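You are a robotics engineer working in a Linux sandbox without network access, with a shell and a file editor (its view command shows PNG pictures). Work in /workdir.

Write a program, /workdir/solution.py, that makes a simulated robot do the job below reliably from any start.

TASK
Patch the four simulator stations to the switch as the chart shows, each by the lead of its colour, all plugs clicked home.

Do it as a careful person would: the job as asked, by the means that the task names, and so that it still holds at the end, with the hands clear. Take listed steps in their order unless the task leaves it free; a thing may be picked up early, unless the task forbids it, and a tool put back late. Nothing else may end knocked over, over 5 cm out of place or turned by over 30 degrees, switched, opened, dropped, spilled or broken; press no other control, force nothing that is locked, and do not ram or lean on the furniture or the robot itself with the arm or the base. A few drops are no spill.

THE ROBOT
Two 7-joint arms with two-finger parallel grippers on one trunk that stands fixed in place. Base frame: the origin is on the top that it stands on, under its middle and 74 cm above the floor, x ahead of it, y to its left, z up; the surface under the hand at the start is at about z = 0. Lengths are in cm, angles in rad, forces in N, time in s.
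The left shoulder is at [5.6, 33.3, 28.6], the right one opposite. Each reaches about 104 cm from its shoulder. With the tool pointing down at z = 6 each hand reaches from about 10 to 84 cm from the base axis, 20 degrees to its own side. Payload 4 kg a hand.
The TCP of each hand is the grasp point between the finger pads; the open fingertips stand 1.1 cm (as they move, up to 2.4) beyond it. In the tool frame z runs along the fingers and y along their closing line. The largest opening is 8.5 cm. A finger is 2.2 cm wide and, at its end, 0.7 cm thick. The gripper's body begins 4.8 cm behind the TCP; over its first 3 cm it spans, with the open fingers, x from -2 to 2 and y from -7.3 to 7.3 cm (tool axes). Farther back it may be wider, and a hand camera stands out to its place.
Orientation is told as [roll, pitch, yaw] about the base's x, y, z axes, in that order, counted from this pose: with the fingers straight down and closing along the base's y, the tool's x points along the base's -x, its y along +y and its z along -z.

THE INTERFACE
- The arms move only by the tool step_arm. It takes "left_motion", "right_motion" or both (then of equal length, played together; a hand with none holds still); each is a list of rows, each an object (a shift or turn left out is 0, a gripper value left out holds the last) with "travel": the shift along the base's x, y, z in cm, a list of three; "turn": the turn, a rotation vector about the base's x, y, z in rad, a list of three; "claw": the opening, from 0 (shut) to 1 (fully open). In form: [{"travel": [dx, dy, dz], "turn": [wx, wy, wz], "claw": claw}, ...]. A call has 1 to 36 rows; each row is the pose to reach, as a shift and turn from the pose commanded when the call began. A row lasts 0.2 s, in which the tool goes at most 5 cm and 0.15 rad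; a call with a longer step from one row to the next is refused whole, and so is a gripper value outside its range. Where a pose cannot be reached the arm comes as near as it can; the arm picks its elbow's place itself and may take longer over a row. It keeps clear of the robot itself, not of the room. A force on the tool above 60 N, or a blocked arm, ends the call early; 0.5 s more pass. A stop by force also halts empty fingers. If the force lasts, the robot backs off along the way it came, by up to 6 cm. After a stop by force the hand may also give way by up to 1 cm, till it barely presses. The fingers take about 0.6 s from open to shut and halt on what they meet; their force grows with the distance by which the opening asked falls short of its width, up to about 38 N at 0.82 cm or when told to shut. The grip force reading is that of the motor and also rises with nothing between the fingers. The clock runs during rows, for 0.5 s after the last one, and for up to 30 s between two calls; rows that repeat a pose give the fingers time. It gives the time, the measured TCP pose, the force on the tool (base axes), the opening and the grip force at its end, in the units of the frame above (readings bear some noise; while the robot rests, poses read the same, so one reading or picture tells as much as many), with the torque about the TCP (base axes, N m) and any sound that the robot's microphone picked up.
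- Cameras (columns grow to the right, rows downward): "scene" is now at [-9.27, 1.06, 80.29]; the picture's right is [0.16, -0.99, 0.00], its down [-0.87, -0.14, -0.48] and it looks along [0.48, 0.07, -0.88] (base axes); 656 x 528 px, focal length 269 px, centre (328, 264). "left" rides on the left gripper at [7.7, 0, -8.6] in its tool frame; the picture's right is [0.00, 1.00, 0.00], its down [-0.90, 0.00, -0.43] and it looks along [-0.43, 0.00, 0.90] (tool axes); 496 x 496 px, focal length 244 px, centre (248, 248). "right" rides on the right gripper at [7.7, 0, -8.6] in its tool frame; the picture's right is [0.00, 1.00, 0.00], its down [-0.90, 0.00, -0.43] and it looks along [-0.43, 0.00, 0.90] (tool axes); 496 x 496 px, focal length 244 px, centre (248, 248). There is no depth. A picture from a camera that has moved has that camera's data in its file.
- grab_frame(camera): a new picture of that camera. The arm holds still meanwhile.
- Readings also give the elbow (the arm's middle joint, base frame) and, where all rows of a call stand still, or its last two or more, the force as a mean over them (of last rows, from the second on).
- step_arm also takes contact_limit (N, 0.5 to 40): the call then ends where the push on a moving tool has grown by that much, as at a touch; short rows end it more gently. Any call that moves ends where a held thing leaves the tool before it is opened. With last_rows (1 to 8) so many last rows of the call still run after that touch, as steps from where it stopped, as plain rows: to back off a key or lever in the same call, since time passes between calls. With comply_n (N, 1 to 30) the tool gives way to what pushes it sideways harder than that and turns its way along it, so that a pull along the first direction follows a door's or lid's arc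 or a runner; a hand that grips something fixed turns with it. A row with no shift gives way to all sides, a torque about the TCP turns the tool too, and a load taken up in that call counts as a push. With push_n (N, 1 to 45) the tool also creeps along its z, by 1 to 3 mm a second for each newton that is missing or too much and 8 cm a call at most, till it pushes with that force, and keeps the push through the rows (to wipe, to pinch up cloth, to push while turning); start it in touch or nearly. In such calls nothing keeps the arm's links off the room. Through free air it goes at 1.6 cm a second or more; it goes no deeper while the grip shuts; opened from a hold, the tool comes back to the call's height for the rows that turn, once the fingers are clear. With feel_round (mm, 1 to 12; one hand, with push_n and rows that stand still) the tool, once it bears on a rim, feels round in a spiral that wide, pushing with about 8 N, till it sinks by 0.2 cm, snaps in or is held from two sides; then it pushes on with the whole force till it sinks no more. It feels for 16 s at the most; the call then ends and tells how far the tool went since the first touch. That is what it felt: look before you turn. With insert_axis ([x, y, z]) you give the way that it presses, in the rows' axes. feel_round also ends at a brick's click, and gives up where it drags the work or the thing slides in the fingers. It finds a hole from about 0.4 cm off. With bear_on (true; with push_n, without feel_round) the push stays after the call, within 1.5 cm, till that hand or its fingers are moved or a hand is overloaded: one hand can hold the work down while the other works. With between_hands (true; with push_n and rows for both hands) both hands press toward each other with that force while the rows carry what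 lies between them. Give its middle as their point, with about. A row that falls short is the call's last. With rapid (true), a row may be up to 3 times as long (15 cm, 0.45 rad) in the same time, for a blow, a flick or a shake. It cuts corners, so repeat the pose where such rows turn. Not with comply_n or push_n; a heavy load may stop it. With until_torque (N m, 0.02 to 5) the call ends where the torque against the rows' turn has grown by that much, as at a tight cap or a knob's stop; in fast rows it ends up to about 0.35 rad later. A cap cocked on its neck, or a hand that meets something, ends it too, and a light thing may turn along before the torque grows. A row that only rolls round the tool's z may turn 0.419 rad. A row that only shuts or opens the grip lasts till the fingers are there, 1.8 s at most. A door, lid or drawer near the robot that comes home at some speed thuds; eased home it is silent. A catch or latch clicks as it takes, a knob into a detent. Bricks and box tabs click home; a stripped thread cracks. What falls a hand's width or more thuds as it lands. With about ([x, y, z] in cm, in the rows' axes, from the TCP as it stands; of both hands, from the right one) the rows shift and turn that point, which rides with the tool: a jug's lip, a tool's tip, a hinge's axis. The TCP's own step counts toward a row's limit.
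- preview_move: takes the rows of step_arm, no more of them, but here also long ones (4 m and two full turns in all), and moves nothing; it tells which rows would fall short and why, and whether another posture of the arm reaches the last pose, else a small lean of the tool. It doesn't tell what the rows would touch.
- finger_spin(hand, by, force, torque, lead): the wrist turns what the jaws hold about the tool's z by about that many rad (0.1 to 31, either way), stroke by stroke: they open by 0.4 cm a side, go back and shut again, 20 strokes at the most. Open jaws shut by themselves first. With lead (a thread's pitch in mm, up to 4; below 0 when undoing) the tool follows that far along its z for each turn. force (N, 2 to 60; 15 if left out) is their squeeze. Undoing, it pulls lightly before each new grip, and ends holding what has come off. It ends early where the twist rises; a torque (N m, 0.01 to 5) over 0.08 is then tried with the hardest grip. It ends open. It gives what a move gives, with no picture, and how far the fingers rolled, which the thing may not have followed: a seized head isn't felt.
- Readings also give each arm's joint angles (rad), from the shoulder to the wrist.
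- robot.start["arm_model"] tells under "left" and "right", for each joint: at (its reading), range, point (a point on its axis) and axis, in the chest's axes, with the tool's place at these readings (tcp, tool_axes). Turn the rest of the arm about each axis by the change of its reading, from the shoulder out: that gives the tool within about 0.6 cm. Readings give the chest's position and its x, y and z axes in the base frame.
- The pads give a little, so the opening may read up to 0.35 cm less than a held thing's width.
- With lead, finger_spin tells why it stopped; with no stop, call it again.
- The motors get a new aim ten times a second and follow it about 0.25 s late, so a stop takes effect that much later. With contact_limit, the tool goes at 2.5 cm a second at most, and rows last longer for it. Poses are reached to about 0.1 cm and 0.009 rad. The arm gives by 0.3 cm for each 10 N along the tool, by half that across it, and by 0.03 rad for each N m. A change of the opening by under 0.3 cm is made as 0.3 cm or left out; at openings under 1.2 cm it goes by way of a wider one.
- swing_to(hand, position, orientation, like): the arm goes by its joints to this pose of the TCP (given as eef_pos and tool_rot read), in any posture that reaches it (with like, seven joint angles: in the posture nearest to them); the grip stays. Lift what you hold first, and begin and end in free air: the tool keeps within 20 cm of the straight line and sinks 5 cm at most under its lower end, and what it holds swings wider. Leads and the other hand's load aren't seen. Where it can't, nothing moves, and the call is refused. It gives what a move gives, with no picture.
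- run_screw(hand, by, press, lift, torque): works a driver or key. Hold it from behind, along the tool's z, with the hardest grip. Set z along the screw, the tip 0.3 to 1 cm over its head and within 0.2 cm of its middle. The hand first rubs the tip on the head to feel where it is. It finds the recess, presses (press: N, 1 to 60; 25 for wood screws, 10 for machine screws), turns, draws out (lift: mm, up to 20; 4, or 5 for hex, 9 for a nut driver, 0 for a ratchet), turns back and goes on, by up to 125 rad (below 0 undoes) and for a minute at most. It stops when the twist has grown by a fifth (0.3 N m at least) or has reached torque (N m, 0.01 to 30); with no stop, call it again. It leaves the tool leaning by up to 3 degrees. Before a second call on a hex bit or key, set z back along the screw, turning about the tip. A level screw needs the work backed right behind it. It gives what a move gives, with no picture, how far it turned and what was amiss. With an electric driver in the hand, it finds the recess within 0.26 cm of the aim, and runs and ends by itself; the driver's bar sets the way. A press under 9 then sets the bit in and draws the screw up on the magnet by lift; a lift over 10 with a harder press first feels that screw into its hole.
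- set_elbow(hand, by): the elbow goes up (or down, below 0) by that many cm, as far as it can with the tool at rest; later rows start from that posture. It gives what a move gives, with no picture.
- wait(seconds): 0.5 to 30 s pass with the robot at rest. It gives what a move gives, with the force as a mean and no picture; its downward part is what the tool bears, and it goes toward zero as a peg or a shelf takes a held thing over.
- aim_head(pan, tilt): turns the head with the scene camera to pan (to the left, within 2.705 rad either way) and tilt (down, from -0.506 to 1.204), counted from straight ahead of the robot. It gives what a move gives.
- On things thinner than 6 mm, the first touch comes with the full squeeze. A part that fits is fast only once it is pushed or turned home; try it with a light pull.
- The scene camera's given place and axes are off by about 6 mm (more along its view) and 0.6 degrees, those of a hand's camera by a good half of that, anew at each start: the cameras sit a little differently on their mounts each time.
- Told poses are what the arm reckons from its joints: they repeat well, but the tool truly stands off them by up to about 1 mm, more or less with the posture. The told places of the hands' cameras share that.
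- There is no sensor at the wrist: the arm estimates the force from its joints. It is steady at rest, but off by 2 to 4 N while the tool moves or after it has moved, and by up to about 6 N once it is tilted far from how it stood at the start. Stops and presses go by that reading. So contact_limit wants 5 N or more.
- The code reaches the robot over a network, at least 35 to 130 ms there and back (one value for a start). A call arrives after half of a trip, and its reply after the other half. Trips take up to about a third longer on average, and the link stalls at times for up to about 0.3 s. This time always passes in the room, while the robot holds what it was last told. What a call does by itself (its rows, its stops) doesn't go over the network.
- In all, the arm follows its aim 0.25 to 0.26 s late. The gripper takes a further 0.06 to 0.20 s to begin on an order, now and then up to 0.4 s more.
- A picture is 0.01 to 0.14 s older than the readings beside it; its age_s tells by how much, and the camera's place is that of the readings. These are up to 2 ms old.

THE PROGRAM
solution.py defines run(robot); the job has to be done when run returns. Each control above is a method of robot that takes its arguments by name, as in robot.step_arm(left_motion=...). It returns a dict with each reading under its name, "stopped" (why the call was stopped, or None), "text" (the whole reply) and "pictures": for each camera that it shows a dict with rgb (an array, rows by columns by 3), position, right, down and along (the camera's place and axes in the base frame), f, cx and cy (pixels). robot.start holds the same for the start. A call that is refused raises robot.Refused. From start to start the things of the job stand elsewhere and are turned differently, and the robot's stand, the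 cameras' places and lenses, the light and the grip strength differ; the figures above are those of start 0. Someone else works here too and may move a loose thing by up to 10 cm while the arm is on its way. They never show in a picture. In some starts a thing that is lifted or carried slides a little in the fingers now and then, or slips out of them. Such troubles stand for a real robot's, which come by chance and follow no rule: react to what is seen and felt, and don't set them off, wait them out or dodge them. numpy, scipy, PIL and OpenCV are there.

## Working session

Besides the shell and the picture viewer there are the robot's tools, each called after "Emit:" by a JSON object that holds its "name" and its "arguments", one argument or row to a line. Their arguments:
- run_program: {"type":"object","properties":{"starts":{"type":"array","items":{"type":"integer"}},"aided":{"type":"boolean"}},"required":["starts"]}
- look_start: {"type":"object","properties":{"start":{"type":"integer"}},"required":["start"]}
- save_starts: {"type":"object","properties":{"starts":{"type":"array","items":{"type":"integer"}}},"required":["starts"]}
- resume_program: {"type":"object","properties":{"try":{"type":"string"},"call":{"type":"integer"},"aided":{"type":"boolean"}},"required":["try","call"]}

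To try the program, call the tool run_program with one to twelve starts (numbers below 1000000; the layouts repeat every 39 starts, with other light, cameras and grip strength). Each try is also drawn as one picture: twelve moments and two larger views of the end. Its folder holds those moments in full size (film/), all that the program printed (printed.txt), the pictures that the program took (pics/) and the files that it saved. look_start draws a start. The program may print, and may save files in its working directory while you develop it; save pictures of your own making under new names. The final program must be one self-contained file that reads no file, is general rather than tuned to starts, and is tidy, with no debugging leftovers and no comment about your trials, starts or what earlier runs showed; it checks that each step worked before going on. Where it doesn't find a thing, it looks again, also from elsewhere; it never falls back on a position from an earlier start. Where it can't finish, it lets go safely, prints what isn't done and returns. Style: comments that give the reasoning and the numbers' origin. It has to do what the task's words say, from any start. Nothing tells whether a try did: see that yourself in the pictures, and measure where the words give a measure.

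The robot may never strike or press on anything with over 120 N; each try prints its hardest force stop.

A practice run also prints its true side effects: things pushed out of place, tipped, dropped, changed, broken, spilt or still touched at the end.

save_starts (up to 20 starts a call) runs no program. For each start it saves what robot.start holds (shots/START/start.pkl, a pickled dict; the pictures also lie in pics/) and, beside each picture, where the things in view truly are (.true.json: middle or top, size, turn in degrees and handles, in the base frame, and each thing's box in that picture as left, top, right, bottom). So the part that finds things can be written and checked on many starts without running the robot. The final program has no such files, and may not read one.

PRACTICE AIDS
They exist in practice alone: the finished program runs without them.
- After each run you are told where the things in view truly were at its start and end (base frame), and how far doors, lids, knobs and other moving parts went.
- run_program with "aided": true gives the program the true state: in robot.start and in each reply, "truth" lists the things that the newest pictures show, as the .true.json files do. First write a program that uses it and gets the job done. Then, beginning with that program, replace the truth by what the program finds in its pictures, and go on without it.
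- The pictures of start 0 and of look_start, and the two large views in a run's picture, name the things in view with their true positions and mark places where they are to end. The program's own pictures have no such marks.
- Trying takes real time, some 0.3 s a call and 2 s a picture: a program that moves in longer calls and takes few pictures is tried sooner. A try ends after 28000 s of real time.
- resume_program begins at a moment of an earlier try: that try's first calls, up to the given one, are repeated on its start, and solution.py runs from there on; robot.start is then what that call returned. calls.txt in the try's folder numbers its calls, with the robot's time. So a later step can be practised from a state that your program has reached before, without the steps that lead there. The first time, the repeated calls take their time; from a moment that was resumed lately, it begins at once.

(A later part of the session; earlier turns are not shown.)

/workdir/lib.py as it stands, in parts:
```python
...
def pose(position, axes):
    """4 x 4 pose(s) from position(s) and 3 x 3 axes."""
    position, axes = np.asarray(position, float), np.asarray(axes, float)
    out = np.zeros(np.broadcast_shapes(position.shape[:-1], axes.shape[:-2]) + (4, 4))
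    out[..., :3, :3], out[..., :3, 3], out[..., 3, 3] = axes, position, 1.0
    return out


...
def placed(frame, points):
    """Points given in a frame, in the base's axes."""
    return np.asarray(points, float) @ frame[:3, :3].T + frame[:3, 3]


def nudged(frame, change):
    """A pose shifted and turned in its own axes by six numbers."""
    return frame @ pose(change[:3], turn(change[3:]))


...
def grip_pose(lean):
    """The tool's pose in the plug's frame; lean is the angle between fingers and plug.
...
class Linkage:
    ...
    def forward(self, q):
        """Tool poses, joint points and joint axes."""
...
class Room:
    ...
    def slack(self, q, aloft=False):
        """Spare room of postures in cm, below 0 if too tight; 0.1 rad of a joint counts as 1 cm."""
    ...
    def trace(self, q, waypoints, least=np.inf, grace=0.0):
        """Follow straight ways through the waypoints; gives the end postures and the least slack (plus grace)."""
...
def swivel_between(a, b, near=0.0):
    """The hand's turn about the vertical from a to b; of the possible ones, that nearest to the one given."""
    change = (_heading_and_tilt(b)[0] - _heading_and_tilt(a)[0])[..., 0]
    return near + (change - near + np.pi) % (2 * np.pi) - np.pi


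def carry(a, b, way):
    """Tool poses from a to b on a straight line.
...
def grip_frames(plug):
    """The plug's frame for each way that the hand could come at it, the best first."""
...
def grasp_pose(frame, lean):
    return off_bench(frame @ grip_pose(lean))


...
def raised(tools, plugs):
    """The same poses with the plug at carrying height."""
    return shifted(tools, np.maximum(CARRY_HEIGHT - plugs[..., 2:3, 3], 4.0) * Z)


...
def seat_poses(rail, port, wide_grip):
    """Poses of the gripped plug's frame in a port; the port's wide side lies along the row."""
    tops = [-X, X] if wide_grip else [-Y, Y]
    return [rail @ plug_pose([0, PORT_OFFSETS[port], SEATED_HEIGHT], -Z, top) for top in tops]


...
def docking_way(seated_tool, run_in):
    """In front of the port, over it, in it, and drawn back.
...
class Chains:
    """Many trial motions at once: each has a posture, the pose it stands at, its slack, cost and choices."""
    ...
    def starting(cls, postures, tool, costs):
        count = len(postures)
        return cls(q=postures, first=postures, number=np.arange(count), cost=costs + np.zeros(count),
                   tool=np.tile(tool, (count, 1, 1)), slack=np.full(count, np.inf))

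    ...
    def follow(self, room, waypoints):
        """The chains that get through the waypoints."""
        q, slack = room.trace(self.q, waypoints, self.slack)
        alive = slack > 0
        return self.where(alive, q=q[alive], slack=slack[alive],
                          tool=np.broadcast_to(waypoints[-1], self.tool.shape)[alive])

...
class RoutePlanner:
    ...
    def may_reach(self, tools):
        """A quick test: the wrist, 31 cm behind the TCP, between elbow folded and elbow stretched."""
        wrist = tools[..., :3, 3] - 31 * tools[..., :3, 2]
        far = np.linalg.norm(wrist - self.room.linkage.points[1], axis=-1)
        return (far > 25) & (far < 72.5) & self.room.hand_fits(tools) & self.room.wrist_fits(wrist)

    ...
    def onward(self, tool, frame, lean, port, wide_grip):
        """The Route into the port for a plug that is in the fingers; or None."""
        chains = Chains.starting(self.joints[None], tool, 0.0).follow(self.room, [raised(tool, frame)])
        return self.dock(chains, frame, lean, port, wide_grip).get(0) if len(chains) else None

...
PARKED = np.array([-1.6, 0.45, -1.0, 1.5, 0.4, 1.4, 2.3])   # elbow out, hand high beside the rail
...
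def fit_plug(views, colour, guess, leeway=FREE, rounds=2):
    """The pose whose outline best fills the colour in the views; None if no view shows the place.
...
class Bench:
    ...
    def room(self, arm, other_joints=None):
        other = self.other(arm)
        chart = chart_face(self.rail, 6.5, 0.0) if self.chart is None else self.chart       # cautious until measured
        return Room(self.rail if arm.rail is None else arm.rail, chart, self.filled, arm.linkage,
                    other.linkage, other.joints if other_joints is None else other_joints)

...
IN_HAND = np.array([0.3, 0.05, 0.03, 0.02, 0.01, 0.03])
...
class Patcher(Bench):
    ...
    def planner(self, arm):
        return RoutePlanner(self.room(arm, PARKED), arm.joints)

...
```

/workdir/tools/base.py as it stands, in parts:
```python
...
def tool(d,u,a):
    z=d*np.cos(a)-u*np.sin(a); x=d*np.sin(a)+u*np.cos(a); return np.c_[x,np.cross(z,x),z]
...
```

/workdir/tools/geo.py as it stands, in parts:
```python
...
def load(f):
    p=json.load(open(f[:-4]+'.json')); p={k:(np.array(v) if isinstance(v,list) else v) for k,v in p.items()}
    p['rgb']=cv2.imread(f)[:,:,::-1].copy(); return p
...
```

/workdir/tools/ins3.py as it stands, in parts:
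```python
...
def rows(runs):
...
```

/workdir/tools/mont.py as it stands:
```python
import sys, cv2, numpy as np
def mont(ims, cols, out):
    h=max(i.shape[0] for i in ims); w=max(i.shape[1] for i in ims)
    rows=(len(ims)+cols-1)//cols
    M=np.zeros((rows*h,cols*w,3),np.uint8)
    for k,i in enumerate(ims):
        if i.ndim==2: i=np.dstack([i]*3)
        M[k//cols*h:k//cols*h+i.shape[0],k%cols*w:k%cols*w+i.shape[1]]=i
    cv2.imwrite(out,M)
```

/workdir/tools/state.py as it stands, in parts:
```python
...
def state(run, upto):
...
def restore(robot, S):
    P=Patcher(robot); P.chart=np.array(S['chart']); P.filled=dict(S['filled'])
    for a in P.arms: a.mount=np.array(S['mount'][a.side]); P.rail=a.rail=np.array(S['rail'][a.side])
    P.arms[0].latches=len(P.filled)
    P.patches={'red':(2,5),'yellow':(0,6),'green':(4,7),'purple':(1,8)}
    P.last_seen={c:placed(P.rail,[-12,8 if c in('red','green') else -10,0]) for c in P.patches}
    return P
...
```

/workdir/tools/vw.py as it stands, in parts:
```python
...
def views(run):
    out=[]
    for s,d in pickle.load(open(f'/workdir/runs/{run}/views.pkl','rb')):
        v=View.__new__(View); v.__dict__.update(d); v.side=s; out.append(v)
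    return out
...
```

```bash
cd /workdir; cat src/g_plug.py; sed -n '/^  70\./,/^ 114/p' runs/033_start19/log.txt | cut -c1-330 | grep -v look_for; sed -n '/^  81\./,/^ 122/p' runs/033_start20/log.txt | cut -c1-330| grep -v look_for
```

```text
# ---------------------------------------------------------------- seeing the plugs

def _ring(x, radius):
    return [(x, radius * np.cos(a), radius * np.sin(a)) for a in np.arange(8) * np.pi / 4]


_CORNERS = np.array(list(product((-1, 1), repeat=3)))
# Convex parts of a plug, as points in its frame; the boot's edges are rounded by 2 mm.
BOOT = np.vstack([_CORNERS * (BOOT_HALF - 0.17 * (1 - keep)) for keep in np.eye(3)])
RELIEF = np.array(_ring(-BOOT_HALF[0], 0.52) + _ring(-BOOT_HALF[0] - RELIEF_LENGTH, 0.27))
STUB = np.array(_ring(-BOOT_HALF[0], CORD_RADIUS) + _ring(-BOOT_HALF[0] - 2.0, CORD_RADIUS))
NOSE = _CORNERS * [NOSE_LENGTH / 2, 0.65, 0.4] + (BOOT_HALF[0] + NOSE_LENGTH / 2) * X
COLOURED = 0.12                 # a lead's strength is 0.3 to 0.9, the bench's under 0.05
FREE = np.array([2.0, 2.0, 2.0, 1.0, 1.0, 1.0])         # how far a fit may stray from its guess

Sighting = namedtuple("Sighting", "pose misfit unfilled")


def _inside(view, points, pixels):
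    """How far each pixel lies inside the outline of a convex part, in pixels."""
    outline = view.project(points)
    outline = outline[cv2.convexHull(outline.astype(np.float32), returnPoints=False)[:, 0]]
    edges = np.roll(outline, -1, 0) - outline
    normals = unit(np.c_[-edges[:, 1], edges[:, 0]] + 1e-9)
    return (pixels @ normals.T - (outline * normals).sum(1)).min(1)


def _covered(view, plug, pixels):
    """How far each pixel would have the plug's colour; seen from the front, the nose hides some of it."""
    depth = np.max([_inside(view, placed(plug, part), pixels) for part in (BOOT, RELIEF, STUB)], 0)
    if (view.camera[:3, 3] - plug[:3, 3]) @ plug[:3, 0] > BOOT_HALF[0]:
        depth = np.minimum(depth, -_inside(view, placed(plug, NOSE), pixels))
    return 0.5 + 0.5 * np.tanh(depth / max(1.0, view.scale_at(plug[:3, 3]) / 12))


def _evidence(view, colour, plug):
    """Pixels round the plug, how far each has its colour, and their weights; None if it is mostly hidden."""
    scale = view.scale_at(plug[:3, 3])
    stride = int(scale / 12) + 1
    outline = view.project(placed(plug, np.vstack([BOOT, RELIEF])))
    low, high = np.int_(outline.min(0) - 0.9 * scale), np.int_(outline.max(0) + 0.9 * scale)
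    size = np.array(view.rgb.shape[1::-1])
    if (low < -0.9 * scale).any() or (high > size + 0.9 * scale).any():
        return None
    low, high = np.maximum(low, 0), np.minimum(high, size)
    pixels = np.mgrid[low[0]:high[0]:stride, low[1]:high[1]:stride].reshape(2, -1).T
    at = pixels[:, 1], pixels[:, 0]
    strength = view.colours[colour][at]
    own = strength > COLOURED
    others = np.any([image[at] > COLOURED for name, image in view.colours.items() if name != colour], 0)
    known = (view.unhidden[at] > 0) & ~others
    if known[_covered(view, plug, pixels) > 0.5].mean() < 0.5:
        return None
    full = 0.85 * np.percentile(strength[own], 60) if own.any() else 1.0
    return pixels, np.minimum(strength / full, 1), (known | own) * stride / 12


def _shares(plug, view, pixels, filled, weights):
    """The shares of the boot's outline that are unfilled or spill over, and that are unfilled."""
    covered = _covered(view, plug, pixels)
    near = _inside(view, placed(plug, BOOT), pixels) > -0.35 * view.scale_at(plug[:3, 3])
    errors = np.array([np.abs(covered - filled), np.maximum(covered - filled, 0)])
    return errors @ (weights * near) / (covered @ (weights * near) + 1e-6)


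def fit_plug(views, colour, guess, leeway=FREE, rounds=2):
    """The pose whose outline best fills the colour in the views; None if no view shows the place.

    The misfit is the worst view's share of the outline that is unfilled or spills over.
    A cord behind the plug also spills over, so the unfilled share is given by itself, too.
    """
    plug = guess

    def misfit(change):
        moved = nudged(guess, change)
        errors = [weights * (_covered(view, moved, pixels) - filled) for view, pixels, filled, weights in seen]
        return np.r_[np.concatenate(errors), 0.15 * change / leeway]

    change = np.zeros(6)
    for _ in range(rounds):
        seen = [(view, *found) for view in views for found in [_evidence(view, colour, plug)] if found]
        if not seen:
            return None
        change = least_squares(misfit, change + 1e-3, x_scale=0.2, max_nfev=14, ftol=1e-3).x
        plug = nudged(guess, change)
    return Sighting(plug, *np.max([_shares(plug, *evidence) for evidence in seen], 0))


def unfilled_share(view, colour, plug):
    """How much of a plug's outline lacks its colour in a view; None if the view doesn't show the place."""
    found = _evidence(view, colour, plug)
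    return found and _shares(plug, view, *found)[1]


def showing(views, colour, plug):
    """The views that show a plug at this pose."""
    return [view for view in views for share in [unfilled_share(view, colour, plug)] if share is not None and share < 0.3]


def _thick_places(views, colour, is_open):
    """Points where all views that can see them show the colour as thick as a boot, the likeliest first."""
    radii = [ndimage.distance_transform_edt(view.colours[colour] > COLOURED).astype(np.float32) for view in views]
    places = []
    for view, radius in zip(views, radii):
        smooth = ndimage.gaussian_filter(radius, 1.5)
        rows, columns = np.nonzero((smooth == ndimage.maximum_filter(smooth, 9)) & (radius > 2.9))
        for pixel in zip(columns, rows):
            points = view.at_height(np.array(pixel), np.arange(0.3, min(view.camera[2, 3] - 8, 24), 0.15)[:, None])
            votes, voters = 0, 0
            for other, other_radius in zip(views, radii):
                depth = (points - other.camera[:3, 3]) @ other.camera[:3, 2]
                cm = other.sample(points[None], other_radius)[0] * depth / other.focal
                sees = (other.sample(points[None], other.unhidden)[0] > 0) & is_open(points, other.camera[:3, 3])
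                votes = votes + sees * np.where((cm > 0.42) & (cm < 1.15), np.minimum(cm, 0.75), -1.0)
                voters = voters + sees
            votes = np.where(voters > 1, votes, 0)
            if len(points) and votes.max() > 1.0:
                places.append((votes.max(), points[votes > votes.max() - 0.03].mean(0)))
    kept = []
    for _, place in sorted(places, key=lambda item: -item[0]):
        if all(np.linalg.norm(place - other) > 1.2 for other in kept):
            kept.append(place)
    return kept


def _likely_noses(views, colour, place):
    """The nose's two likeliest directions: colour goes on behind the boot, and ends before it."""
    k = np.arange(300) + 0.5
    rise = 1 - k / 150
    noses = np.c_[np.sqrt(1 - rise ** 2)[:, None] * np.c_[np.cos(2.39996 * k), np.sin(2.39996 * k)], rise]
    along, signs = np.array([(-2.6, 1), (-2.1, 1), (-1.6, 1), (0.9, 1), (1.9, -1), (2.4, -1)]).T
    points = place + noses[:, None] * along[:, None]
    scores = sum(np.minimum(view.sample(points, cv2.GaussianBlur(view.colours[colour], (0, 0), 1)), 0.3) @ signs
                 for view in views)
    best = noses[scores.argmax()]
    return best, noses[np.where(noses @ best < 0.7, scores, -np.inf).argmax()]


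def find_plugs(views, colour, is_open):
    """The plugs of a colour that two or more views agree on, the surest first.

    is_open(points, eye) tells where a plug could be and be seen from the eye.
    """
    found = []
    for place in _thick_places(views, colour, is_open)[:6]:
        clear = [view for view in views if is_open(place[None], view.camera[:3, 3])[0]]
        guesses = [plug_pose(place, nose, unit(Z + 1e-3 * X - nose[2] * nose)) for nose in _likely_noses(clear, colour, place)]
        guesses = [pose(place, Rotation.from_matrix(guess[:3, :3]).as_matrix()) for guess in guesses]
        fits = [fit for guess in guesses for fit in [fit_plug(clear, colour, guess, rounds=1)] if fit]
        if fits:
            best = min(fits, key=lambda fit: fit.misfit).pose
            fits = [fit_plug(clear, colour, best @ pose([0, 0, 0], turn(roll * X))) for roll in (0, np.pi / 4)]
            found += sorted(filter(None, fits), key=lambda fit: fit.misfit)[:1]
    kept = []
    for fit in sorted(found, key=lambda fit: fit.misfit):
        place = fit.pose[:3, 3]
        if (fit.misfit < 0.3 and sum(is_open(place[None], view.camera[:3, 3])[0] for view in views) > 1
                and all(np.linalg.norm(place - other.pose[:3, 3]) > 1.1 for other in kept)):
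            kept.append(fit)
    return kept


def lying_on(views, grid):
    """{(upper, lower): votes} for leads that cross on a fine grid of the bench; the lower one is seen cut in two."""
    votes = Counter()
    for view in views:
        pieces, near = {}, {}
        for colour, strength in view.colours.items():
            labels = ndimage.label(view.sample(grid, strength) > COLOURED, np.ones((3, 3)))[0]
            pieces[colour] = labels * (np.bincount(labels.ravel())[labels] > 40)        # specks are mixed colours
            near[colour] = ndimage.maximum_filter(pieces[colour] > 0, 13)
        for pair in combinations(pieces, 2):
            crossings, count = ndimage.label(near[pair[0]] & near[pair[1]])
            for crossing in range(1, count + 1):
                first, second = (len(set(pieces[colour][crossings == crossing]) - {0}) for colour in pair)
                if min(first, second) > 0 and first != second:
                    votes[pair if first < second else pair[::-1]] += 1
    return votes


def cord_points(views, colour, grid, is_open):
    """The points of a grid at which three views or more show a lead's colour, and none that sees them shows none."""
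    def near(view, mask, points):
        return view.sample(points, cv2.dilate(np.uint8(mask), np.ones((4, 4), np.uint8))) > 0

    points = grid[sum(np.uint8(near(view, view.colours[colour] > COLOURED, grid)) for view in views) > 2][:30000]
    if not len(points):
        return points
    hits, missed = 0, False
    for view in views:
        sees = (view.sample(points[None], view.unhidden)[0] > 0) & is_open(points, view.camera[:3, 3])
        hits = hits + (sees & near(view, view.colours[colour] > COLOURED, points[None])[0])
        missed = missed | (sees & ~near(view, np.max(list(view.colours.values()), 0) > COLOURED, points[None])[0])
    return points[(hits > 2) & ~missed]


def cord_pieces(points):
    """(middle, direction) of the places where the points form a thin line."""
    pieces = []
    for point in points:
        if all(np.linalg.norm(point - middle) > 1.2 for middle, _ in pieces):
            around = points[np.linalg.norm(points - point, axis=1) < 1.8]
            middle = around.mean(0)
            _, spreads, axes = np.linalg.svd((around - middle) / np.sqrt(len(around)), full_matrices=False)
            if len(around) > 8 and spreads[0] > 0.8 and spreads[1] < 0.4:       # a line of that length spreads by 1.0
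                pieces.append((middle, axes[0]))
    return pieces
  70.0 #39 v15 way_to_port right plug[34. 16.] port 2 lean 70 roll -0.00 cost 7.5 [-1. -0.] way[-1.35  0.7 ] (1.5s)
  83.4 #44 v16 look_again [34.05 16.32  0.78] nose[-0.22 -0.98  0.02] roll-3 mis 0.17/0.10 (0.6s)
  87.2 #46 v17 look_again [34.08 16.33  0.77] nose[-0.22 -0.97  0.03] roll-4 mis 0.22/0.11 (0.8s)
  90.8 #48 v17 grip w 1.41 tip[ 0.02 -0.    0.12] lean69.9 (1.5s)
  90.8 #48 v17 SETBACK in onward_route : as it is held, the red plug can't reach a port  mis 0.22/0.11
  98.5 #51 v17 withdraw to [34.27 17.22 16.61] (0.0s)
  81.2 #47 v18 way_to_port right plug[33. 18.] port 5 lean 62 roll 0.00 cost 11.6 [-1.  0.] way[-1.64  0.7 ] (2.4s)
  96.4 #53 v19 look_again [33.46 17.89  0.64] nose[ 0.06 -1.    0.  ] roll0 mis 0.12/0.07 (0.5s)
 100.0 #55 v20 look_again [33.44 17.82  0.67] nose[ 0.06 -1.   -0.  ] roll0 mis 0.15/0.10 (0.7s)
 103.3 #57 v20 grip w 1.40 tip[-0.02 -0.    0.21] lean61.7 (1.3s)
 103.3 #57 v20 SETBACK in onward_route : as it is held, the red plug can't reach a port  mis 0.15/0.10
 106.2 #59 v20 withdraw to [33.38 18.96  6.49] (0.0s)
```

```bash
cd /workdir; cat src/b_plan.py; grep -c PREVIEW runs/033_*/log.txt; grep -h "^.\{20,26\}PREVIEW" runs/033_*/log.txt | cut -c1-260 | head -20
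```

```text
# ---------------------------------------------------------------- arms and room

def _mirrored(balls):
    return [(x, side * y, z, r) for x, y, z, r in balls for side in (1, -1)]


# Balls (x, y, z, radius; tool frame) that cover the hand at GRIP_OPENING,
# measured in side views.  The first FINGER_BALLS may come close to things.
HAND_BALLS = np.array(
    _mirrored([(0.7, 1.6, 1.95, 0.45), (-0.7, 1.6, 1.95, 0.45), (0, 1.55, 0.4, 0.95)])
    + _mirrored([(0, 3.3, -2.7, 0.9), (0, 4.3, -4.7, 0.9), (0, 5.3, -6.8, 1.2), (0, 1.8, -4.5, 2.1),
                 (6.3, 2.6, -15.6, 2.2)])
    + [(0, 0, -8, 3.2), (0, 0, -12, 4.1), (0, 0, -17, 4.0), (0, 0, -22, 4.0), (0, 0, -26.5, 4.5),
       (8.2, 0, -10, 2.0), (-3.8, 0, -10, 2.0)])
FINGER_BALLS = 6
LINK_RADII = np.array([5.2, 4.6, 4.6, 4.8, 6.5, 5.2, 5.2, 5.2])    # wrist to upper arm
BALL_RADII = np.r_[HAND_BALLS[:, 3], LINK_RADII]
HAND_AND_WRIST = len(HAND_BALLS) + 1
# Fingers may touch; the hand's pose is known well, the links' only to 0.6 cm.
BALL_MARGINS = np.r_[[-0.25] * FINGER_BALLS, [0.2] * (len(HAND_BALLS) - FINGER_BALLS), [1.0] * len(LINK_RADII)]
COARSE_BALLS = np.r_[4, 5, 10, 11, 14:len(BALL_RADII)]
JOINT_MARGIN = 0.1              # nearer to a joint's end the arm leaves its predicted way


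class Linkage:
    """Kinematics of one arm, for many postures at once."""

    def __init__(self, model, chest):
        self.rest = np.array(model["at"])
        self.low, self.high = np.array(model["range"]).T
        self.points = np.array(model["point"]) + chest
        self.axes = unit(np.array(model["axis"]))
        self.tool = pose(np.array(model["tcp"]) + chest,
                         Rotation.from_matrix(np.array(model["tool_axes"]).T).as_matrix())
        self.skews = np.cross(np.eye(3), self.axes[:, None])
        self.seeds = np.random.default_rng(0).uniform([-2.2, 0.1, -2, 0.6, -3, -2, -3], [2.2, 1.5, 2, 2.4, 3, 2, 3], (70, 7))
        self.column = np.array([[*self.points[0, :2], z, r] for z, r in
                                ((3, 5.0), (9, 5.0), (15, 5.0), (21, 5.2), (self.points[1, 2], 6.8))])

    def forward(self, q):
        """Tool poses, joint points and joint axes."""
        axes, shift = np.tile(np.eye(3), (len(q), 1, 1)), np.zeros((len(q), 3))
        points, directions = [], []
        for i, skew in enumerate(self.skews):
            point = axes @ self.points[i] + shift
            points.append(point)
            directions.append(axes @ self.axes[i])
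            angle = (q[:, i] - self.rest[i])[:, None, None]
            axes = axes @ (np.eye(3) + np.sin(angle) * skew + (1 - np.cos(angle)) * (skew @ skew))
            shift = point - axes @ self.points[i]
        return pose(shift, axes) @ self.tool, np.stack(points, 1), np.stack(directions, 1)

    def step(self, q, goal, damping=1e-5):
        """The least joint motion toward the goal, which is how the arm follows rows."""
        tool, points, axes = self.forward(q)
        error = np.c_[(goal[..., :3, 3] - tool[:, :3, 3]) / 50, turn_between(tool, goal)]
        jac = np.concatenate([np.cross(axes, tool[:, None, :3, 3] - points) / 50, axes], 2)
        gram = np.swapaxes(jac, 1, 2) @ jac + damping * np.eye(6)
        return (jac @ np.linalg.solve(gram, error[..., None]))[..., 0], np.linalg.norm(error, axis=1)

    def solve(self, goals, seeds):
        """Postures for the goals, searched from the seeds, and which of them were found."""
        q = seeds.copy()
        for _ in range(30):
            change, error = self.step(q, goals, 2e-3)
            q += change / np.maximum(1, np.abs(change).max(1, keepdims=True) / 0.5)
            q[:, ::2] = (q[:, ::2] + np.pi) % (2 * np.pi) - np.pi
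            q[:, 1::2] = np.clip(q[:, 1::2], self.low[1::2], self.high[1::2])
        return q, (error < 2e-3) & (q[:, 1] > -0.3)     # the mirrored shoulder adds only long swings

    def joint_slack(self, q):
        return np.minimum(q - self.low, self.high - q).min(1) - JOINT_MARGIN

    def balls(self, q):
        """Middles of the balls that cover the moving part of the arm (see BALL_RADII)."""
        tool, points, _ = self.forward(q)
        hand = HAND_BALLS[:, :3] @ np.swapaxes(tool[:, :3, :3], 1, 2) + tool[:, None, :3, 3]
        shoulder, elbow, wrist = points[:, 1], points[:, 3], points[:, 5]
        links = [wrist + s * (elbow - wrist) for s in (0, 0.25, 0.5, 0.75, 1)]
        links += [elbow + s * (shoulder - elbow) for s in (0.2, 0.4, 0.6)]
        return np.concatenate([hand, np.stack(links, 1)], 1)


def gap_to_balls(points, balls):
    squares = ((points ** 2).sum(-1)[..., None] - 2 * points @ balls[:, :3].T
               + (balls[:, :3] ** 2).sum(-1))
    return (np.sqrt(np.maximum(squares, 0)) - balls[:, 3]).min(-1)


def _gap_to_box(points, low, high):
    excess = np.maximum(np.array(low) - points, points - np.array(high))
    return np.linalg.norm(np.maximum(excess, 0), axis=-1) + np.minimum(excess.max(-1), 0)


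def gap_to_boxes(rail, points):
    local = (points - rail[:3, 3]) @ rail[:3, :3]
    return _gap_to_box(local, (-BOX_FRONT, RAIL_RIGHT, -9), (BOX_BACK, RAIL_LEFT, BOX_TOP))


class Room:
    """What an arm has to keep clear of: bench, boxes, chart, wall, mast and the other arm."""

    # Foot, bracket and pole of the head's mast, from hand camera pictures.
    MAST = np.array([(0, 0, 2, 5.2), (2.8, 0, 8, 3.2)]
                    + [(-1.5 - 0.15 * h, 0, 10 + h, 3.2) for h in range(0, 70, 5)])

    def __init__(self, rail, chart, filled_ports, linkage, other_linkage, other_joints):
        self.rail, self.chart, self.linkage, self.filled = rail, chart, linkage, list(filled_ports)
        other = np.c_[other_linkage.balls(other_joints[None])[0], BALL_RADII + 1.0][COARSE_BALLS]
        self.robot = np.vstack([self.MAST, other_linkage.column, other])
        self.plugs = np.array([(0, PORT_OFFSETS[i], BOX_TOP + h, r) for i in filled_ports
                               for h, r in ((0.8, 0.7), (1.7, 0.7), (2.8, 0.45))])

    def gaps(self, points, aloft=False):
        """Distance to the nearest thing; aloft, loose and plugged cords count as well."""
        local = (points - self.rail[:3, 3]) @ self.rail[:3, :3]
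        y, z = local[..., 1], local[..., 2]
        chart = np.maximum((points - self.chart[:3, 3]) @ self.chart[:3, 2], z - CHART_HEIGHT - 1.5)
        # Other people's things, up to 13 cm tall, begin a hand's length beside the rail.
        clutter = np.maximum((z + y - RAIL_RIGHT + 13) * 0.7, z - 13)
        wall = self.rail[0, 3] + WALL_BEHIND - points[..., 0]
        gaps = [z - 6 * aloft, chart - 2 * aloft, wall, clutter, gap_to_boxes(self.rail, points) - 3 * aloft,
                gap_to_balls(points, self.robot) - 1.5 * aloft]
        if len(self.plugs):
            gaps.append(gap_to_balls(local, self.plugs))
            if aloft:
                gaps.append(_gap_to_box(local, (-8, RAIL_RIGHT, 0), (20, RAIL_LEFT, ARCH_HEIGHT)))
        return np.min(gaps, 0)

    def hand_fits(self, tools):
        points = HAND_BALLS[:, :3] @ np.swapaxes(tools[..., :3, :3], -1, -2) + tools[..., None, :3, 3]
        return (self.gaps(points) > (BALL_RADII + BALL_MARGINS)[:len(HAND_BALLS)]).all(-1)

    def is_awkward(self, port, seat):
        """A hand that leans over filled ports, or back among the arches, tends to hook a cord."""
        back, left = seat[:3, 2] @ self.rail[:3, :2]
        return any(back > 0.5 or left * (PORT_OFFSETS[other] - PORT_OFFSETS[port]) > 1 for other in self.filled)

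    def wrist_fits(self, points):
        return self.gaps(points) > LINK_RADII[0] + 1

    def slack(self, q, aloft=False):
        """Spare room of postures in cm, below 0 if too tight; 0.1 rad of a joint counts as 1 cm."""
        points = self.linkage.balls(q)
        gaps = self.gaps(points, aloft) - BALL_RADII - BALL_MARGINS
        own = gap_to_balls(points[:, :HAND_AND_WRIST], self.linkage.column) - BALL_RADII[:HAND_AND_WRIST] - 1
        # The hand works close to things by design: where it fits, its room doesn't rank postures.
        hand = gaps[:, :len(HAND_BALLS)].min(1)
        in_front = points[:, :HAND_AND_WRIST, 0].min(1) + 15            # what is behind the robot hasn't been seen
        return np.min([np.where(hand < 0, hand, np.inf), gaps[:, len(HAND_BALLS):].min(1), own.min(1), in_front,
                       10 * self.linkage.joint_slack(q)], 0)

    def trace(self, q, waypoints, least=np.inf, grace=0.0):
        """Follow straight ways through the waypoints; gives the end postures and the least slack (plus grace)."""
        q = q.copy()
        least = least + np.zeros(len(q))
        last = self.linkage.forward(q)[0]
        for waypoint in waypoints:
            waypoint = np.broadcast_to(waypoint, last.shape)
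            alive = np.flatnonzero(least > 0)
            count = steps_between(last[alive], waypoint[alive], 3.5, 0.2) if len(alive) else 0
            for k in range(1, count + 1):
                goal = blend(last[alive], waypoint[alive], k / count)
                change, _ = self.linkage.step(q[alive], goal)
                touch_up, _ = self.linkage.step(q[alive] + change, goal)
                q[alive] += change + touch_up
                # A joint that has to race means a way too near to a singular posture.
                calm = 10 * (0.6 - np.abs(change).max(1) - 3 * np.abs(touch_up).max(1))
                least[alive] = np.min([least[alive], self.slack(q[alive]) + grace, calm], 0)
                alive = alive[least[alive] > 0]
                if not len(alive):
                    break
            last = waypoint
        return q, least

    def postures(self, goal, near):
        """The distinct postures that reach a pose with room to spare."""
        q, found = self.linkage.solve(goal, np.vstack([near, self.linkage.seeds]))
        kept = []
        for posture in q[found & (self.slack(q) > 0)]:
            if all(np.abs(posture - other).max() > 0.25 for other in kept):
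                kept.append(posture)
        return np.array(kept).reshape(-1, 7)

    def swing_is_clear(self, a, b):
        """For pairs of postures: is the straight way of the joints free, or no tighter than its ends?"""
        a, b = np.broadcast_arrays(np.atleast_2d(a), np.atleast_2d(b))
        count = int(np.abs(b - a).max() / 0.1) + 2
        way = (a[:, None] + np.linspace(0, 1, count)[:, None] * (b - a)[:, None]).reshape(-1, 7)
        clear = True
        for aloft in (False, True):
            slack = self.slack(way, aloft).reshape(len(a), count)
            clear &= (slack >= np.minimum(slack[:, [0, -1]].min(1, keepdims=True), 0) - 0.05).all(1)
        return clear

    def swings(self, a, b, variant=0):
        """Postures to swing through from a to b, or None; each variant above 0 gives another detour."""
        if not variant and self.swing_is_clear(a, b)[0]:
            return [b]
        rng = np.random.default_rng(variant)
        vias = a + rng.uniform(0, 1, (900, 7)) * (b - a) + rng.normal(size=(900, 7)) * rng.uniform(0.1, 1, (900, 1))
        vias = vias[self.slack(vias, aloft=True) > 0.5 + variant]
        tips = self.linkage.forward(np.vstack([a, b, vias]))[0][:, :3, 3]
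        detours = np.linalg.norm(tips[2:, None] - tips[:2], axis=2).sum(1)
        vias = vias[np.argsort(swing_length(a, vias) + swing_length(vias, b) + 0.03 * detours)]
        firsts, lasts = [], []
        for batch in _batches(vias):
            first, last = self.swing_is_clear(a, batch), self.swing_is_clear(batch, b)
            if (first & last).any():
                return [batch[first & last][0], b]
            firsts += list(batch[first])
            lasts += list(batch[last])
        pairs = sorted(product(firsts[:40], lasts[:40]), key=lambda pair: swing_length(*pair))
        for batch in _batches(np.array(pairs[:400])):
            clear = self.swing_is_clear(batch[:, 0], batch[:, 1])
            if clear.any():
                return [*batch[clear][0], b]
        return None


def _batches(items, size=25):
    return (items[i:i + size] for i in range(0, len(items), size))


def swing_length(a, b):
    """The slowest joint sets a swing's time; the shoulder's joints count more, as they sweep more room."""
    change = np.abs(b - a)
    return change.max(-1) + 0.3 * change[..., :4].sum(-1)
runs/033_start1/log.txt:0
runs/033_start16/log.txt:1
runs/033_start17/log.txt:1
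runs/033_start19/log.txt:0
runs/033_start2/log.txt:0
runs/033_start20/log.txt:0
runs/033_start31/log.txt:5
runs/033_start33/log.txt:0
runs/033_start36/log.txt:2
runs/033_start7/log.txt:0
runs/033_start8/log.txt:0
runs/033_start9/log.txt:0
```

```bash
cd /workdir/tools; cat vw.py | head -40; cat t35.py | head -30
```

```text
import sys,pickle,glob; sys.path.insert(0,'/workdir'); sys.path.insert(0,'/workdir/tools')
from lib import *
from mont import mont
np.set_printoptions(precision=2,suppress=True,linewidth=200)
def views(run):
    out=[]
    for s,d in pickle.load(open(f'/workdir/runs/{run}/views.pkl','rb')):
        v=View.__new__(View); v.__dict__.update(d); v.side=s; out.append(v)
    return out
def bgr(v): return v.rgb[:,:,::-1].copy()
def edge(im,mask,col=(0,255,0)):
    c,_=cv2.findContours(mask.astype(np.uint8),cv2.RETR_LIST,cv2.CHAIN_APPROX_NONE); cv2.drawContours(im,c,-1,col,1); return im
def calibrated(run,s,idx):
    st=pickle.load(open(f'/workdir/shots/{s%39}/start.pkl','rb'))
    rail=glimpse_rail(View(st['pictures']['scene'])); V=views(run); vs=[V[i] for i in idx]
    for v in vs: v.camera=v.told
    m,r=calibrate(vs[:3],align_rail(vs[0],rail))
    for v in vs: v.camera=v.told@m
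    return st,r,vs
from state import *
import time
run,idx,colour,end=sys.argv[1],eval(sys.argv[2]),sys.argv[3],eval(sys.argv[4])
st,V,S=state(run,int(sys.argv[5]))
class R: start=st; Refused=Exception
P=restore(R(),S); P.last_seen[colour]=np.array(end,float); vs=[V[i-1] for i in idx]
t=time.time()
grid = np.stack(np.mgrid[-16:16:0.35, -24:24:0.35, 0.2:18:0.35], -1) + np.array(end) * [1, 1, 0]
pts=cord_points(vs,colour,grid.reshape(len(grid),-1,3),P.is_open); print(len(pts),time.time()-t)
pcs=cord_pieces(pts); print(len(pcs),time.time()-t)
r=next(((a.side,h,l,p) for h,a,l in product(P.cord_holds(colour,vs),P.able_arms(),CARRYING_LEANS[:3]) for p in [P.planner(a).pull(h,l)] if p),None); print(r and (r[0],r[1][:3,3],r[1][:3,0],r[2],[w[:3,3] for w in r[3][2]]),time.time()-t)
ims=[]
for v in vs:
    im=bgr(v)
    for m,a in pcs:
        p,q=np.int_(v.project(np.array([m-.4*a,m+.4*a]))); cv2.line(im,tuple(p),tuple(q),(255,255,0),1)
    if r: cv2.circle(im,tuple(np.int_(v.project(r[1][:3,3]))),6,(255,0,255),2)
    ims.append(im)
mont(ims,3,'/workdir/v/a.png')
```

```bash
cd /workdir/tools; cat > t36.py <<'E'
from state import *
for run,call,side,vi,lean,port in(('033_start19',48,'right',17,70,2),('033_start20',57,'right',20,62,5),('033_start2',None,'left',106,-48,6)):
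    st,V,S=state(run,call or 400)
    class R: start=st; Refused=Exception
    P=restore(R(),S); arm=[a for a in P.arms if a.side==side][0]
    JL=pickle.load(open(f'/workdir/runs/{run}/joints.pkl','rb'))
    if call is None:
        L=[l for l in open(f'/workdir/runs/{run}/log.txt') if ' v106 grip w' in l][0]; call=int(re.search(r'#(\d+)',L)[1])
    arm.joints=np.array([j for n,nm,j in JL if n==call][0][side]); lean=np.radians(lean)
    plug=V[vi-1].note[2]; frame=grip_frames(plug)[0]; tool=grasp_pose(frame,lean); room=P.room(arm,PARKED)
    print(run,arm.joints,arm.linkage.forward(arm.joints[None])[0][0][:3,3],tool[:3,3],room.slack(arm.joints[None]))
    ch=Chains.starting(arm.joints[None],tool,0.).follow(room,[raised(tool,frame)]); print(' lift',len(ch),ch.slack)
    print(' onward',P.planner(arm).onward(tool,frame,lean,port,True))
    for seat in seat_poses(room.rail,port,True)[:1]:
      for run_in in(4,1):
        W=np.array(docking_way(seat@grip_pose(lean),run_in)); print('  reach',P.planner(arm).may_reach(W))
        if len(ch):
            short=swivel_between(ch.tool,W[0])[0]
            for h in (0,.7,-.7):
                way=carry(ch.tool,W[0],np.array([[short,h]]))+list(W[1:]); q=ch.q; o=[]
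                for w in way: q,s=room.trace(q,[w]); o.append(s[0])
                print('  ',run_in,h,np.array(o),q)
E
python t36.py
```

```text
033_start19 [ 1.28  1.25  0.6   0.74  2.72 -1.61  0.45] [34.37 17.18  3.15] [34.44 17.17  3.05] [2.33]
 lift 1 [1.35]
 onward None
  reach [ True  True  True  True]
   4 0 [ 2.7   3.97  1.23 -4.25 -7.66 -3.32 -0.69  0.21] [[ 2.28  1.8   1.64  1.66  2.28 -0.75 -1.02]]
   4 0.7 [ 0.14 -0.29 -4.27 -0.05  2.59  4.27  4.79  4.18] [[ 1.36  1.11 -0.35  1.62  1.61  1.51  0.45]]
   4 -0.7 [ 2.15  3.99  1.34 -3.15 -8.56 -6.65 -2.78 -0.42] [[ 2.21  1.5   1.39  1.72  2.47 -0.52 -0.99]]
  reach [ True  True  True  True]
   1 0 [  2.7    3.97   2.62  -2.27 -10.03  -3.59  -0.64  -0.12] [[ 2.24  1.71  1.57  1.72  2.2  -0.62 -0.86]]
   1 0.7 [ 0.3  -0.01 -5.48 -0.34  2.57  4.5   4.53  3.93] [[ 1.33  1.13 -0.4   1.62  1.63  1.55  0.46]]
   1 -0.7 [ 2.11  3.99  2.65 -1.54 -6.81 -7.4  -3.49 -0.62] [[ 2.2   1.5   1.4   1.72  2.46 -0.52 -0.98]]
033_start20 [ 1.32  1.39  0.72  0.46  2.7  -1.81  0.62] [33.35 18.95  2.94] [33.36 18.95  2.98] [1.29]
 lift 0 []
 onward None
  reach [ True  True  True  True]
  reach [ True  True  True  True]
033_start2 [ 1.05  1.17 -0.65  1.46  0.94  1.63  0.07] [26.75 -1.56  2.87] [26.7 -1.5  2.9] [2.85]
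 lift 1 [2.17]
 onward None
  reach [ True  True  True  True]
   4 0 [ 2.9   4.41  3.5  -0.22 -2.06  1.76  1.53  2.17] [[ 1.65  0.63  0.19  2.2   1.3   0.76 -2.68]]
   4 0.7 [  3.63   3.96  -5.71 -12.02  -0.69  -0.58  -0.91  -3.36] [[ 2.11  0.76  1.04  2.4   0.   -0.12 -1.01]]
   4 -0.7 [ 2.11  3.17  4.09  1.84 -0.19  2.32  1.67  2.32] [[ 1.72  0.64  0.29  2.2   1.27  0.7  -2.65]]
  reach [ True  True  True  True]
   1 0 [ 2.89  4.45  3.64 -0.51 -3.47  1.82  1.59  2.25] [[ 1.68  0.63  0.23  2.2   1.29  0.73 -2.67]]
   1 0.7 [ 3.63  4.02 -2.96 -8.18 -0.32 -0.34 -0.34 -3.65] [[ 2.07  0.76  1.02  2.39  0.03 -0.14 -1.01]]
   1 -0.7 [ 2.1   3.09  4.13  1.95 -0.12  0.32  1.72  2.31] [[ 1.74  0.64  0.32  2.2   1.26  0.68 -2.64]]
```

```bash
cd /workdir/tools; cat > t37.py <<'E'
from ins3 import *
R=rows('024,033')
from collections import defaultdict
D=defaultdict(list); prev=None
for r in R:
    second=prev and prev['run']==r['run'] and prev['v']==r['v']-1; prev=r
    if second: D['second'].append(r)
    else: D[r['lean']].append(r)
for k,S in sorted(D.items(),key=lambda x:str(x[0])): print(k,len(S),'clean',sum(r['ok'] and not r['ns'] for r in S),'ok',sum(r['ok'] for r in S),'tilt>4:',sum(r['tilt']>4 for r in S))
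print('z of clean ok',np.histogram([r['est'][2] for r in R if r['ok'] and not r['ns'] and r['lean']>0],np.arange(0,1.3,.1))[0])
# negative leans: which leeway is best
from vw import *
for name,lw in(('now',IN_HAND),('swap',IN_HAND[[2,1,0,3,4,5]]),('tight',np.array([.03,.05,.03,.02,.01,.03])),('tight2',np.array([.01,.05,.1,.02,.01,.03]))):
    E=[]
    for r in R:
        if r['lean']>0: continue
        V=globals().setdefault('C',{}).get(r['run']) or C.setdefault(r['run'],views(r['run'])); v=V[r['v']-1]; c=v.note[1]; est=v.note[2]
        guess=nudged(est,np.r_[r['tip'][0]-r['tip0'][0],0,0,0,0,0]); T=min((np.array(t['centre']) for t in v.truth),key=lambda t:np.linalg.norm(t-est[:3,3]))
        f=fit_plug([v],c,guess,lw); E.append(np.r_[(T-placed(f.pose,[.65,0,0]))@f.pose[:3,:3],f.misfit,f.unfilled])
    print(name,np.mean(E,0),np.std(E,0),np.max(E,0))
E
python t37.py
```

```text
-54.0 14 clean 7 ok 7 tilt>4: 1
-62.0 7 clean 7 ok 7 tilt>4: 0
24.0 12 clean 12 ok 12 tilt>4: 1
30.0 27 clean 21 ok 22 tilt>4: 6
38.0 41 clean 39 ok 39 tilt>4: 2
46.0 35 clean 30 ok 32 tilt>4: 3
54.0 26 clean 20 ok 22 tilt>4: 2
62.0 17 clean 16 ok 16 tilt>4: 0
70.0 19 clean 17 ok 18 tilt>4: 1
second 11 clean 1 ok 1 tilt>4: 6
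z of clean ok [ 0  0  1 19 71 50  8  4  0  2  0  0]
now [ 0.36  0.   -0.02  0.18  0.16] [0.15 0.08 0.05 0.04 0.04] [0.93 0.2  0.07 0.26 0.25]
swap [0.1  0.01 0.13 0.17 0.15] [0.11 0.07 0.07 0.03 0.03] [0.52 0.21 0.26 0.25 0.22]
tight [0.12 0.01 0.02 0.18 0.16] [0.11 0.08 0.06 0.04 0.04] [0.53 0.21 0.12 0.26 0.24]
tight2 [0.1  0.01 0.1  0.17 0.15] [0.11 0.07 0.07 0.03 0.04] [0.52 0.21 0.21 0.24 0.22]
```

```bash
cd /workdir; for s in 17 36 9; do python tools/att.py 033_start$s | grep -vE "T-?[0-9]+ [lr]-?[0-9]+(/\S+)? p[0-9][FLRB]( w1\.[0-9]+ OK)?$" | cut -c1-170; done
```

```text
== 033_start17 [31.56, 16.03]
  86 v15 gre (-15,26) h-110 p0 r0 T0 l24 p7F MET
 141 v22 gre (-19,27) h-117 p-0 r-0 T0 r70/-0.41 p4F w1.52 ASKEW
 209 v27 gre (-15,26) h-110 p-0 r0 T0 l30 p7F | (-19,27) h-113 p-0 r-0 T0 l118/-0.41 spot(-15,19) w1.39 est(-0.6,-0.0,0.7) NOSNAP NOSNAP NOCLICK
 358 v37 gre (-21,20) h150 p0 r0 T0 r54 p4F w1.32 CLASS
 389 v42 gre (-21,15) h-124 p-4 r48 T1 r46/-0.41 p4R w1.39 >p4F OK
 468 v50 gre (-22,19) h145 p0 r90 T0 l30 p7R w1.32 est(-0.0,-0.1,0.2) OK
 556 v57 red (-7,14) h-89 p0 r-0 T0 r54/0.13 p5F | (-7,14) h-89 p0 r-0 T0 l100 spot(-8,8)
 589 v60 red (-7,14) h-89 p0 r-0 T0 r54/0.13 p5F | (-7,14) h-89 p0 r-0 T0 r80/0.13 spot(-8,8) PREVIEW
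 638 v63 red (-7,14) h-89 p0 r-0 T0 r54/0.13 p5F | (-7,14) h-89 p0 r-0 T0 r80/0.13 spot(-8,8) w1.45 laid
 692 v68 red (-8,8) h-91 p-0 r0 T0 r-54 p5F w1.39 CLASS
 777 v73 red (-8,8) h-92 p0 r-0 T0 r-54 p5F w1.39 est(-0.0,-0.1,1.1) OK
1033 v97 yel (-12,1) h123 p-0 r-0 T0 r24/-0.26 p0F | (-12,1) h123 p-0 r-0 T0 l80 spot(-8,5)
1083 v99 yel (-12,1) h120 p-14 r90 T0 r24 p0F | (-12,1) h120 p-14 r90 T0 r80 spot(-18,12) w1.32 CLASS
1142 v103 yel (-12,1,z1.1) h119 p-16 r90 T0 r38 p0R | (-12,1,z1.1) h119 p-16 r90 T0 r80 spot(-18,12) w1.32 OK
1249 v110 pur (-15,4) h85 p0 r-0 T0 l38 p8F | (-19,5) h89 p0 r-0 T0 r80 spot(-15,8)
1348 v120 pur (-19,4) h121 p0 r90 T0 l38 p1R | (-19,4) h121 p0 r90 T0 l80 spot(-11,5) w1.39 CLASS
1419 v125 pur (-18,4) h125 p0 r-0 T0 r24 p1F | (-18,4) h125 p0 r-0 T0 l80 spot(-18,8)
1551 v138 inspect filled [0, 1, 2, 4, 5, 6, 7, 8] latches 8 (1.8s)
== 033_start36 [41.79, 16.05]
 115 v21 red (-8,23) h-85 p-1 r4 T0 l30 p2B w1.44 est(-0.2,-0.2,1.0) est(0.6,0.4,1.0) NOCLICK
 225 v29 red (-8,24) h-71 p-14 r0 T10 l30/-0.25 p2B | (-8,24) h-71 p-14 r0 T10 l80 spot(-12,15) w1.51 ASKEW
 264 v34 red (-8,24,z1.1) h-70 p-15 r0 T5 l24/-0.25 p2B | (-8,24,z1.1) h-70 p-15 r0 T5 l80 spot(-12,15) w1.49 ASKEW
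 360 v45 red (-9,21,z1.5) h-114 p-19 r59 T14 l54/-0.28 p2L MET
 415 v49 red (-9,21,z1.4) h-116 p-15 r-0 T14 l46 p2L | (-9,21,z1.4) h-116 p-15 r-0 T14 l80 spot(-15,19) w1.37 CLASS
 481 v53 red (-9,21,z1.3) h-117 p-16 r-0 T9 l30 p2B | (-9,21,z1.3) h-117 p-16 r-0 T9 l80 spot(-15,19) w1.37 laid
 530 v58 red (-15,19) h-131 p-2 r51 T0 l62/-0.41 p2L PREVIEW
 570 v61 red (-15,19) h-131 p-1 r-34 T0 l24/0.41 p2L w1.49 CLASS
 714 v73 yel (-12,-1) h124 p-0 r90 T0 l-54 p0L w1.32 est(-0.2,0.1,0.9) OK
1080 v104 pur (-10,12) h154 p-0 r90 T0 r62/-0.13 p8R PREVIEW
1118 v107 pur (-10,12) h154 p-0 r90 T0 r54/-0.26 p8R w1.39 CLASS
1168 v112 pur (-10,12) h151 p-0 r0 T0 l54/-0.26 p8F | (-10,12) h151 p-0 r0 T0 r80 spot(-12,8)
1194 v115 pur (-10,12) h151 p-0 r-0 T0 l54/-0.26 p8F w1.32 CLASS
1246 v120 pur (-10,13) h150 p-0 r90 T0 r62/-0.13 p8R | (-10,13) h150 p-0 r90 T0 l80 spot(-12,8) w1.27 laid
1396 v135 red (-14,18,z1.2) h-125 p-13 r-44 T12 l30/-0.40 p2B | (-14,18,z1.2) h-125 p-13 r-44 T12 r80/-0.40 spot(-18,22) w1.39 laid
1443 v139 red (-17,22) h-141 p-16 r53 T12 r-54/-0.39 p2R w1.87 ASKEW
1491 v143 red (-17,22) h-140 p-12 r32 T10 r-48/-0.13 p2F | (-17,22) h-140 p-12 r32 T10 r62/0.29 spot(-22,22) grip-short
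1525 v146 red (-17,22) h-140 p-13 r29 T10 r-48/-0.13 p2F | (-17,22) h-140 p-13 r29 T10 r62/0.29 spot(-22,22) w1.44 laid
1572 v151 red (-21,22) h-149 p-14 r0 T13 r38/-0.13 p2F w1.44 CLASS
1695 v166 inspect filled [0, 1, 2, 4, 5, 6, 7, 8] latches 8 (2.0s)
== 033_start9 [41.57, 16.15]
  71 v15 red (-6,19) h-95 p-0 r0 T0 r70/0.13 p5F | (-6,19) h-95 p-0 r0 T0 r80/0.13 spot(-15,19) w1.48 ASKEW
 118 v20 red (-6,20) h-95 p-0 r0 T0 r70/0.13 p5F | (-6,20) h-95 p-0 r0 T0 r80/0.13 spot(-15,19) w1.48 laid
 291 v35 red (-12,19) h-93 p-0 r90 T0 l54/-0.13 p2L w1.32 est(0.2,0.3,0.8) NOSNAP OK
 482 v49 gre (-15,28) h-154 p-0 r90 T0 l46 p7F w1.28 CLASS
 534 v54 gre (-15,28) h-155 p-0 r90 T0 l30/0.26 p7R w1.32 OK back_away-short
 814 v75 yel (-8,12) h71 p0 r-0 T0 l38 p6F w1.40 CLASS
 880 v80 yel (-8,12) h70 p-0 r0 T0 l46 p6F w1.44 CLASS
 955 v85 yel (-8,12) h69 p-0 r0 T0 l30 p6F | (-8,12) h69 p-0 r0 T0 l80 spot(-11,19) w1.40 OK
1078 v95 yel (-12,13) h112 p-0 r-0 T0 r30 p0F w1.32 CLASS
1265 v113 inspect filled [0, 1, 2, 4, 5, 6, 7, 8] latches 8 (1.6s)
```

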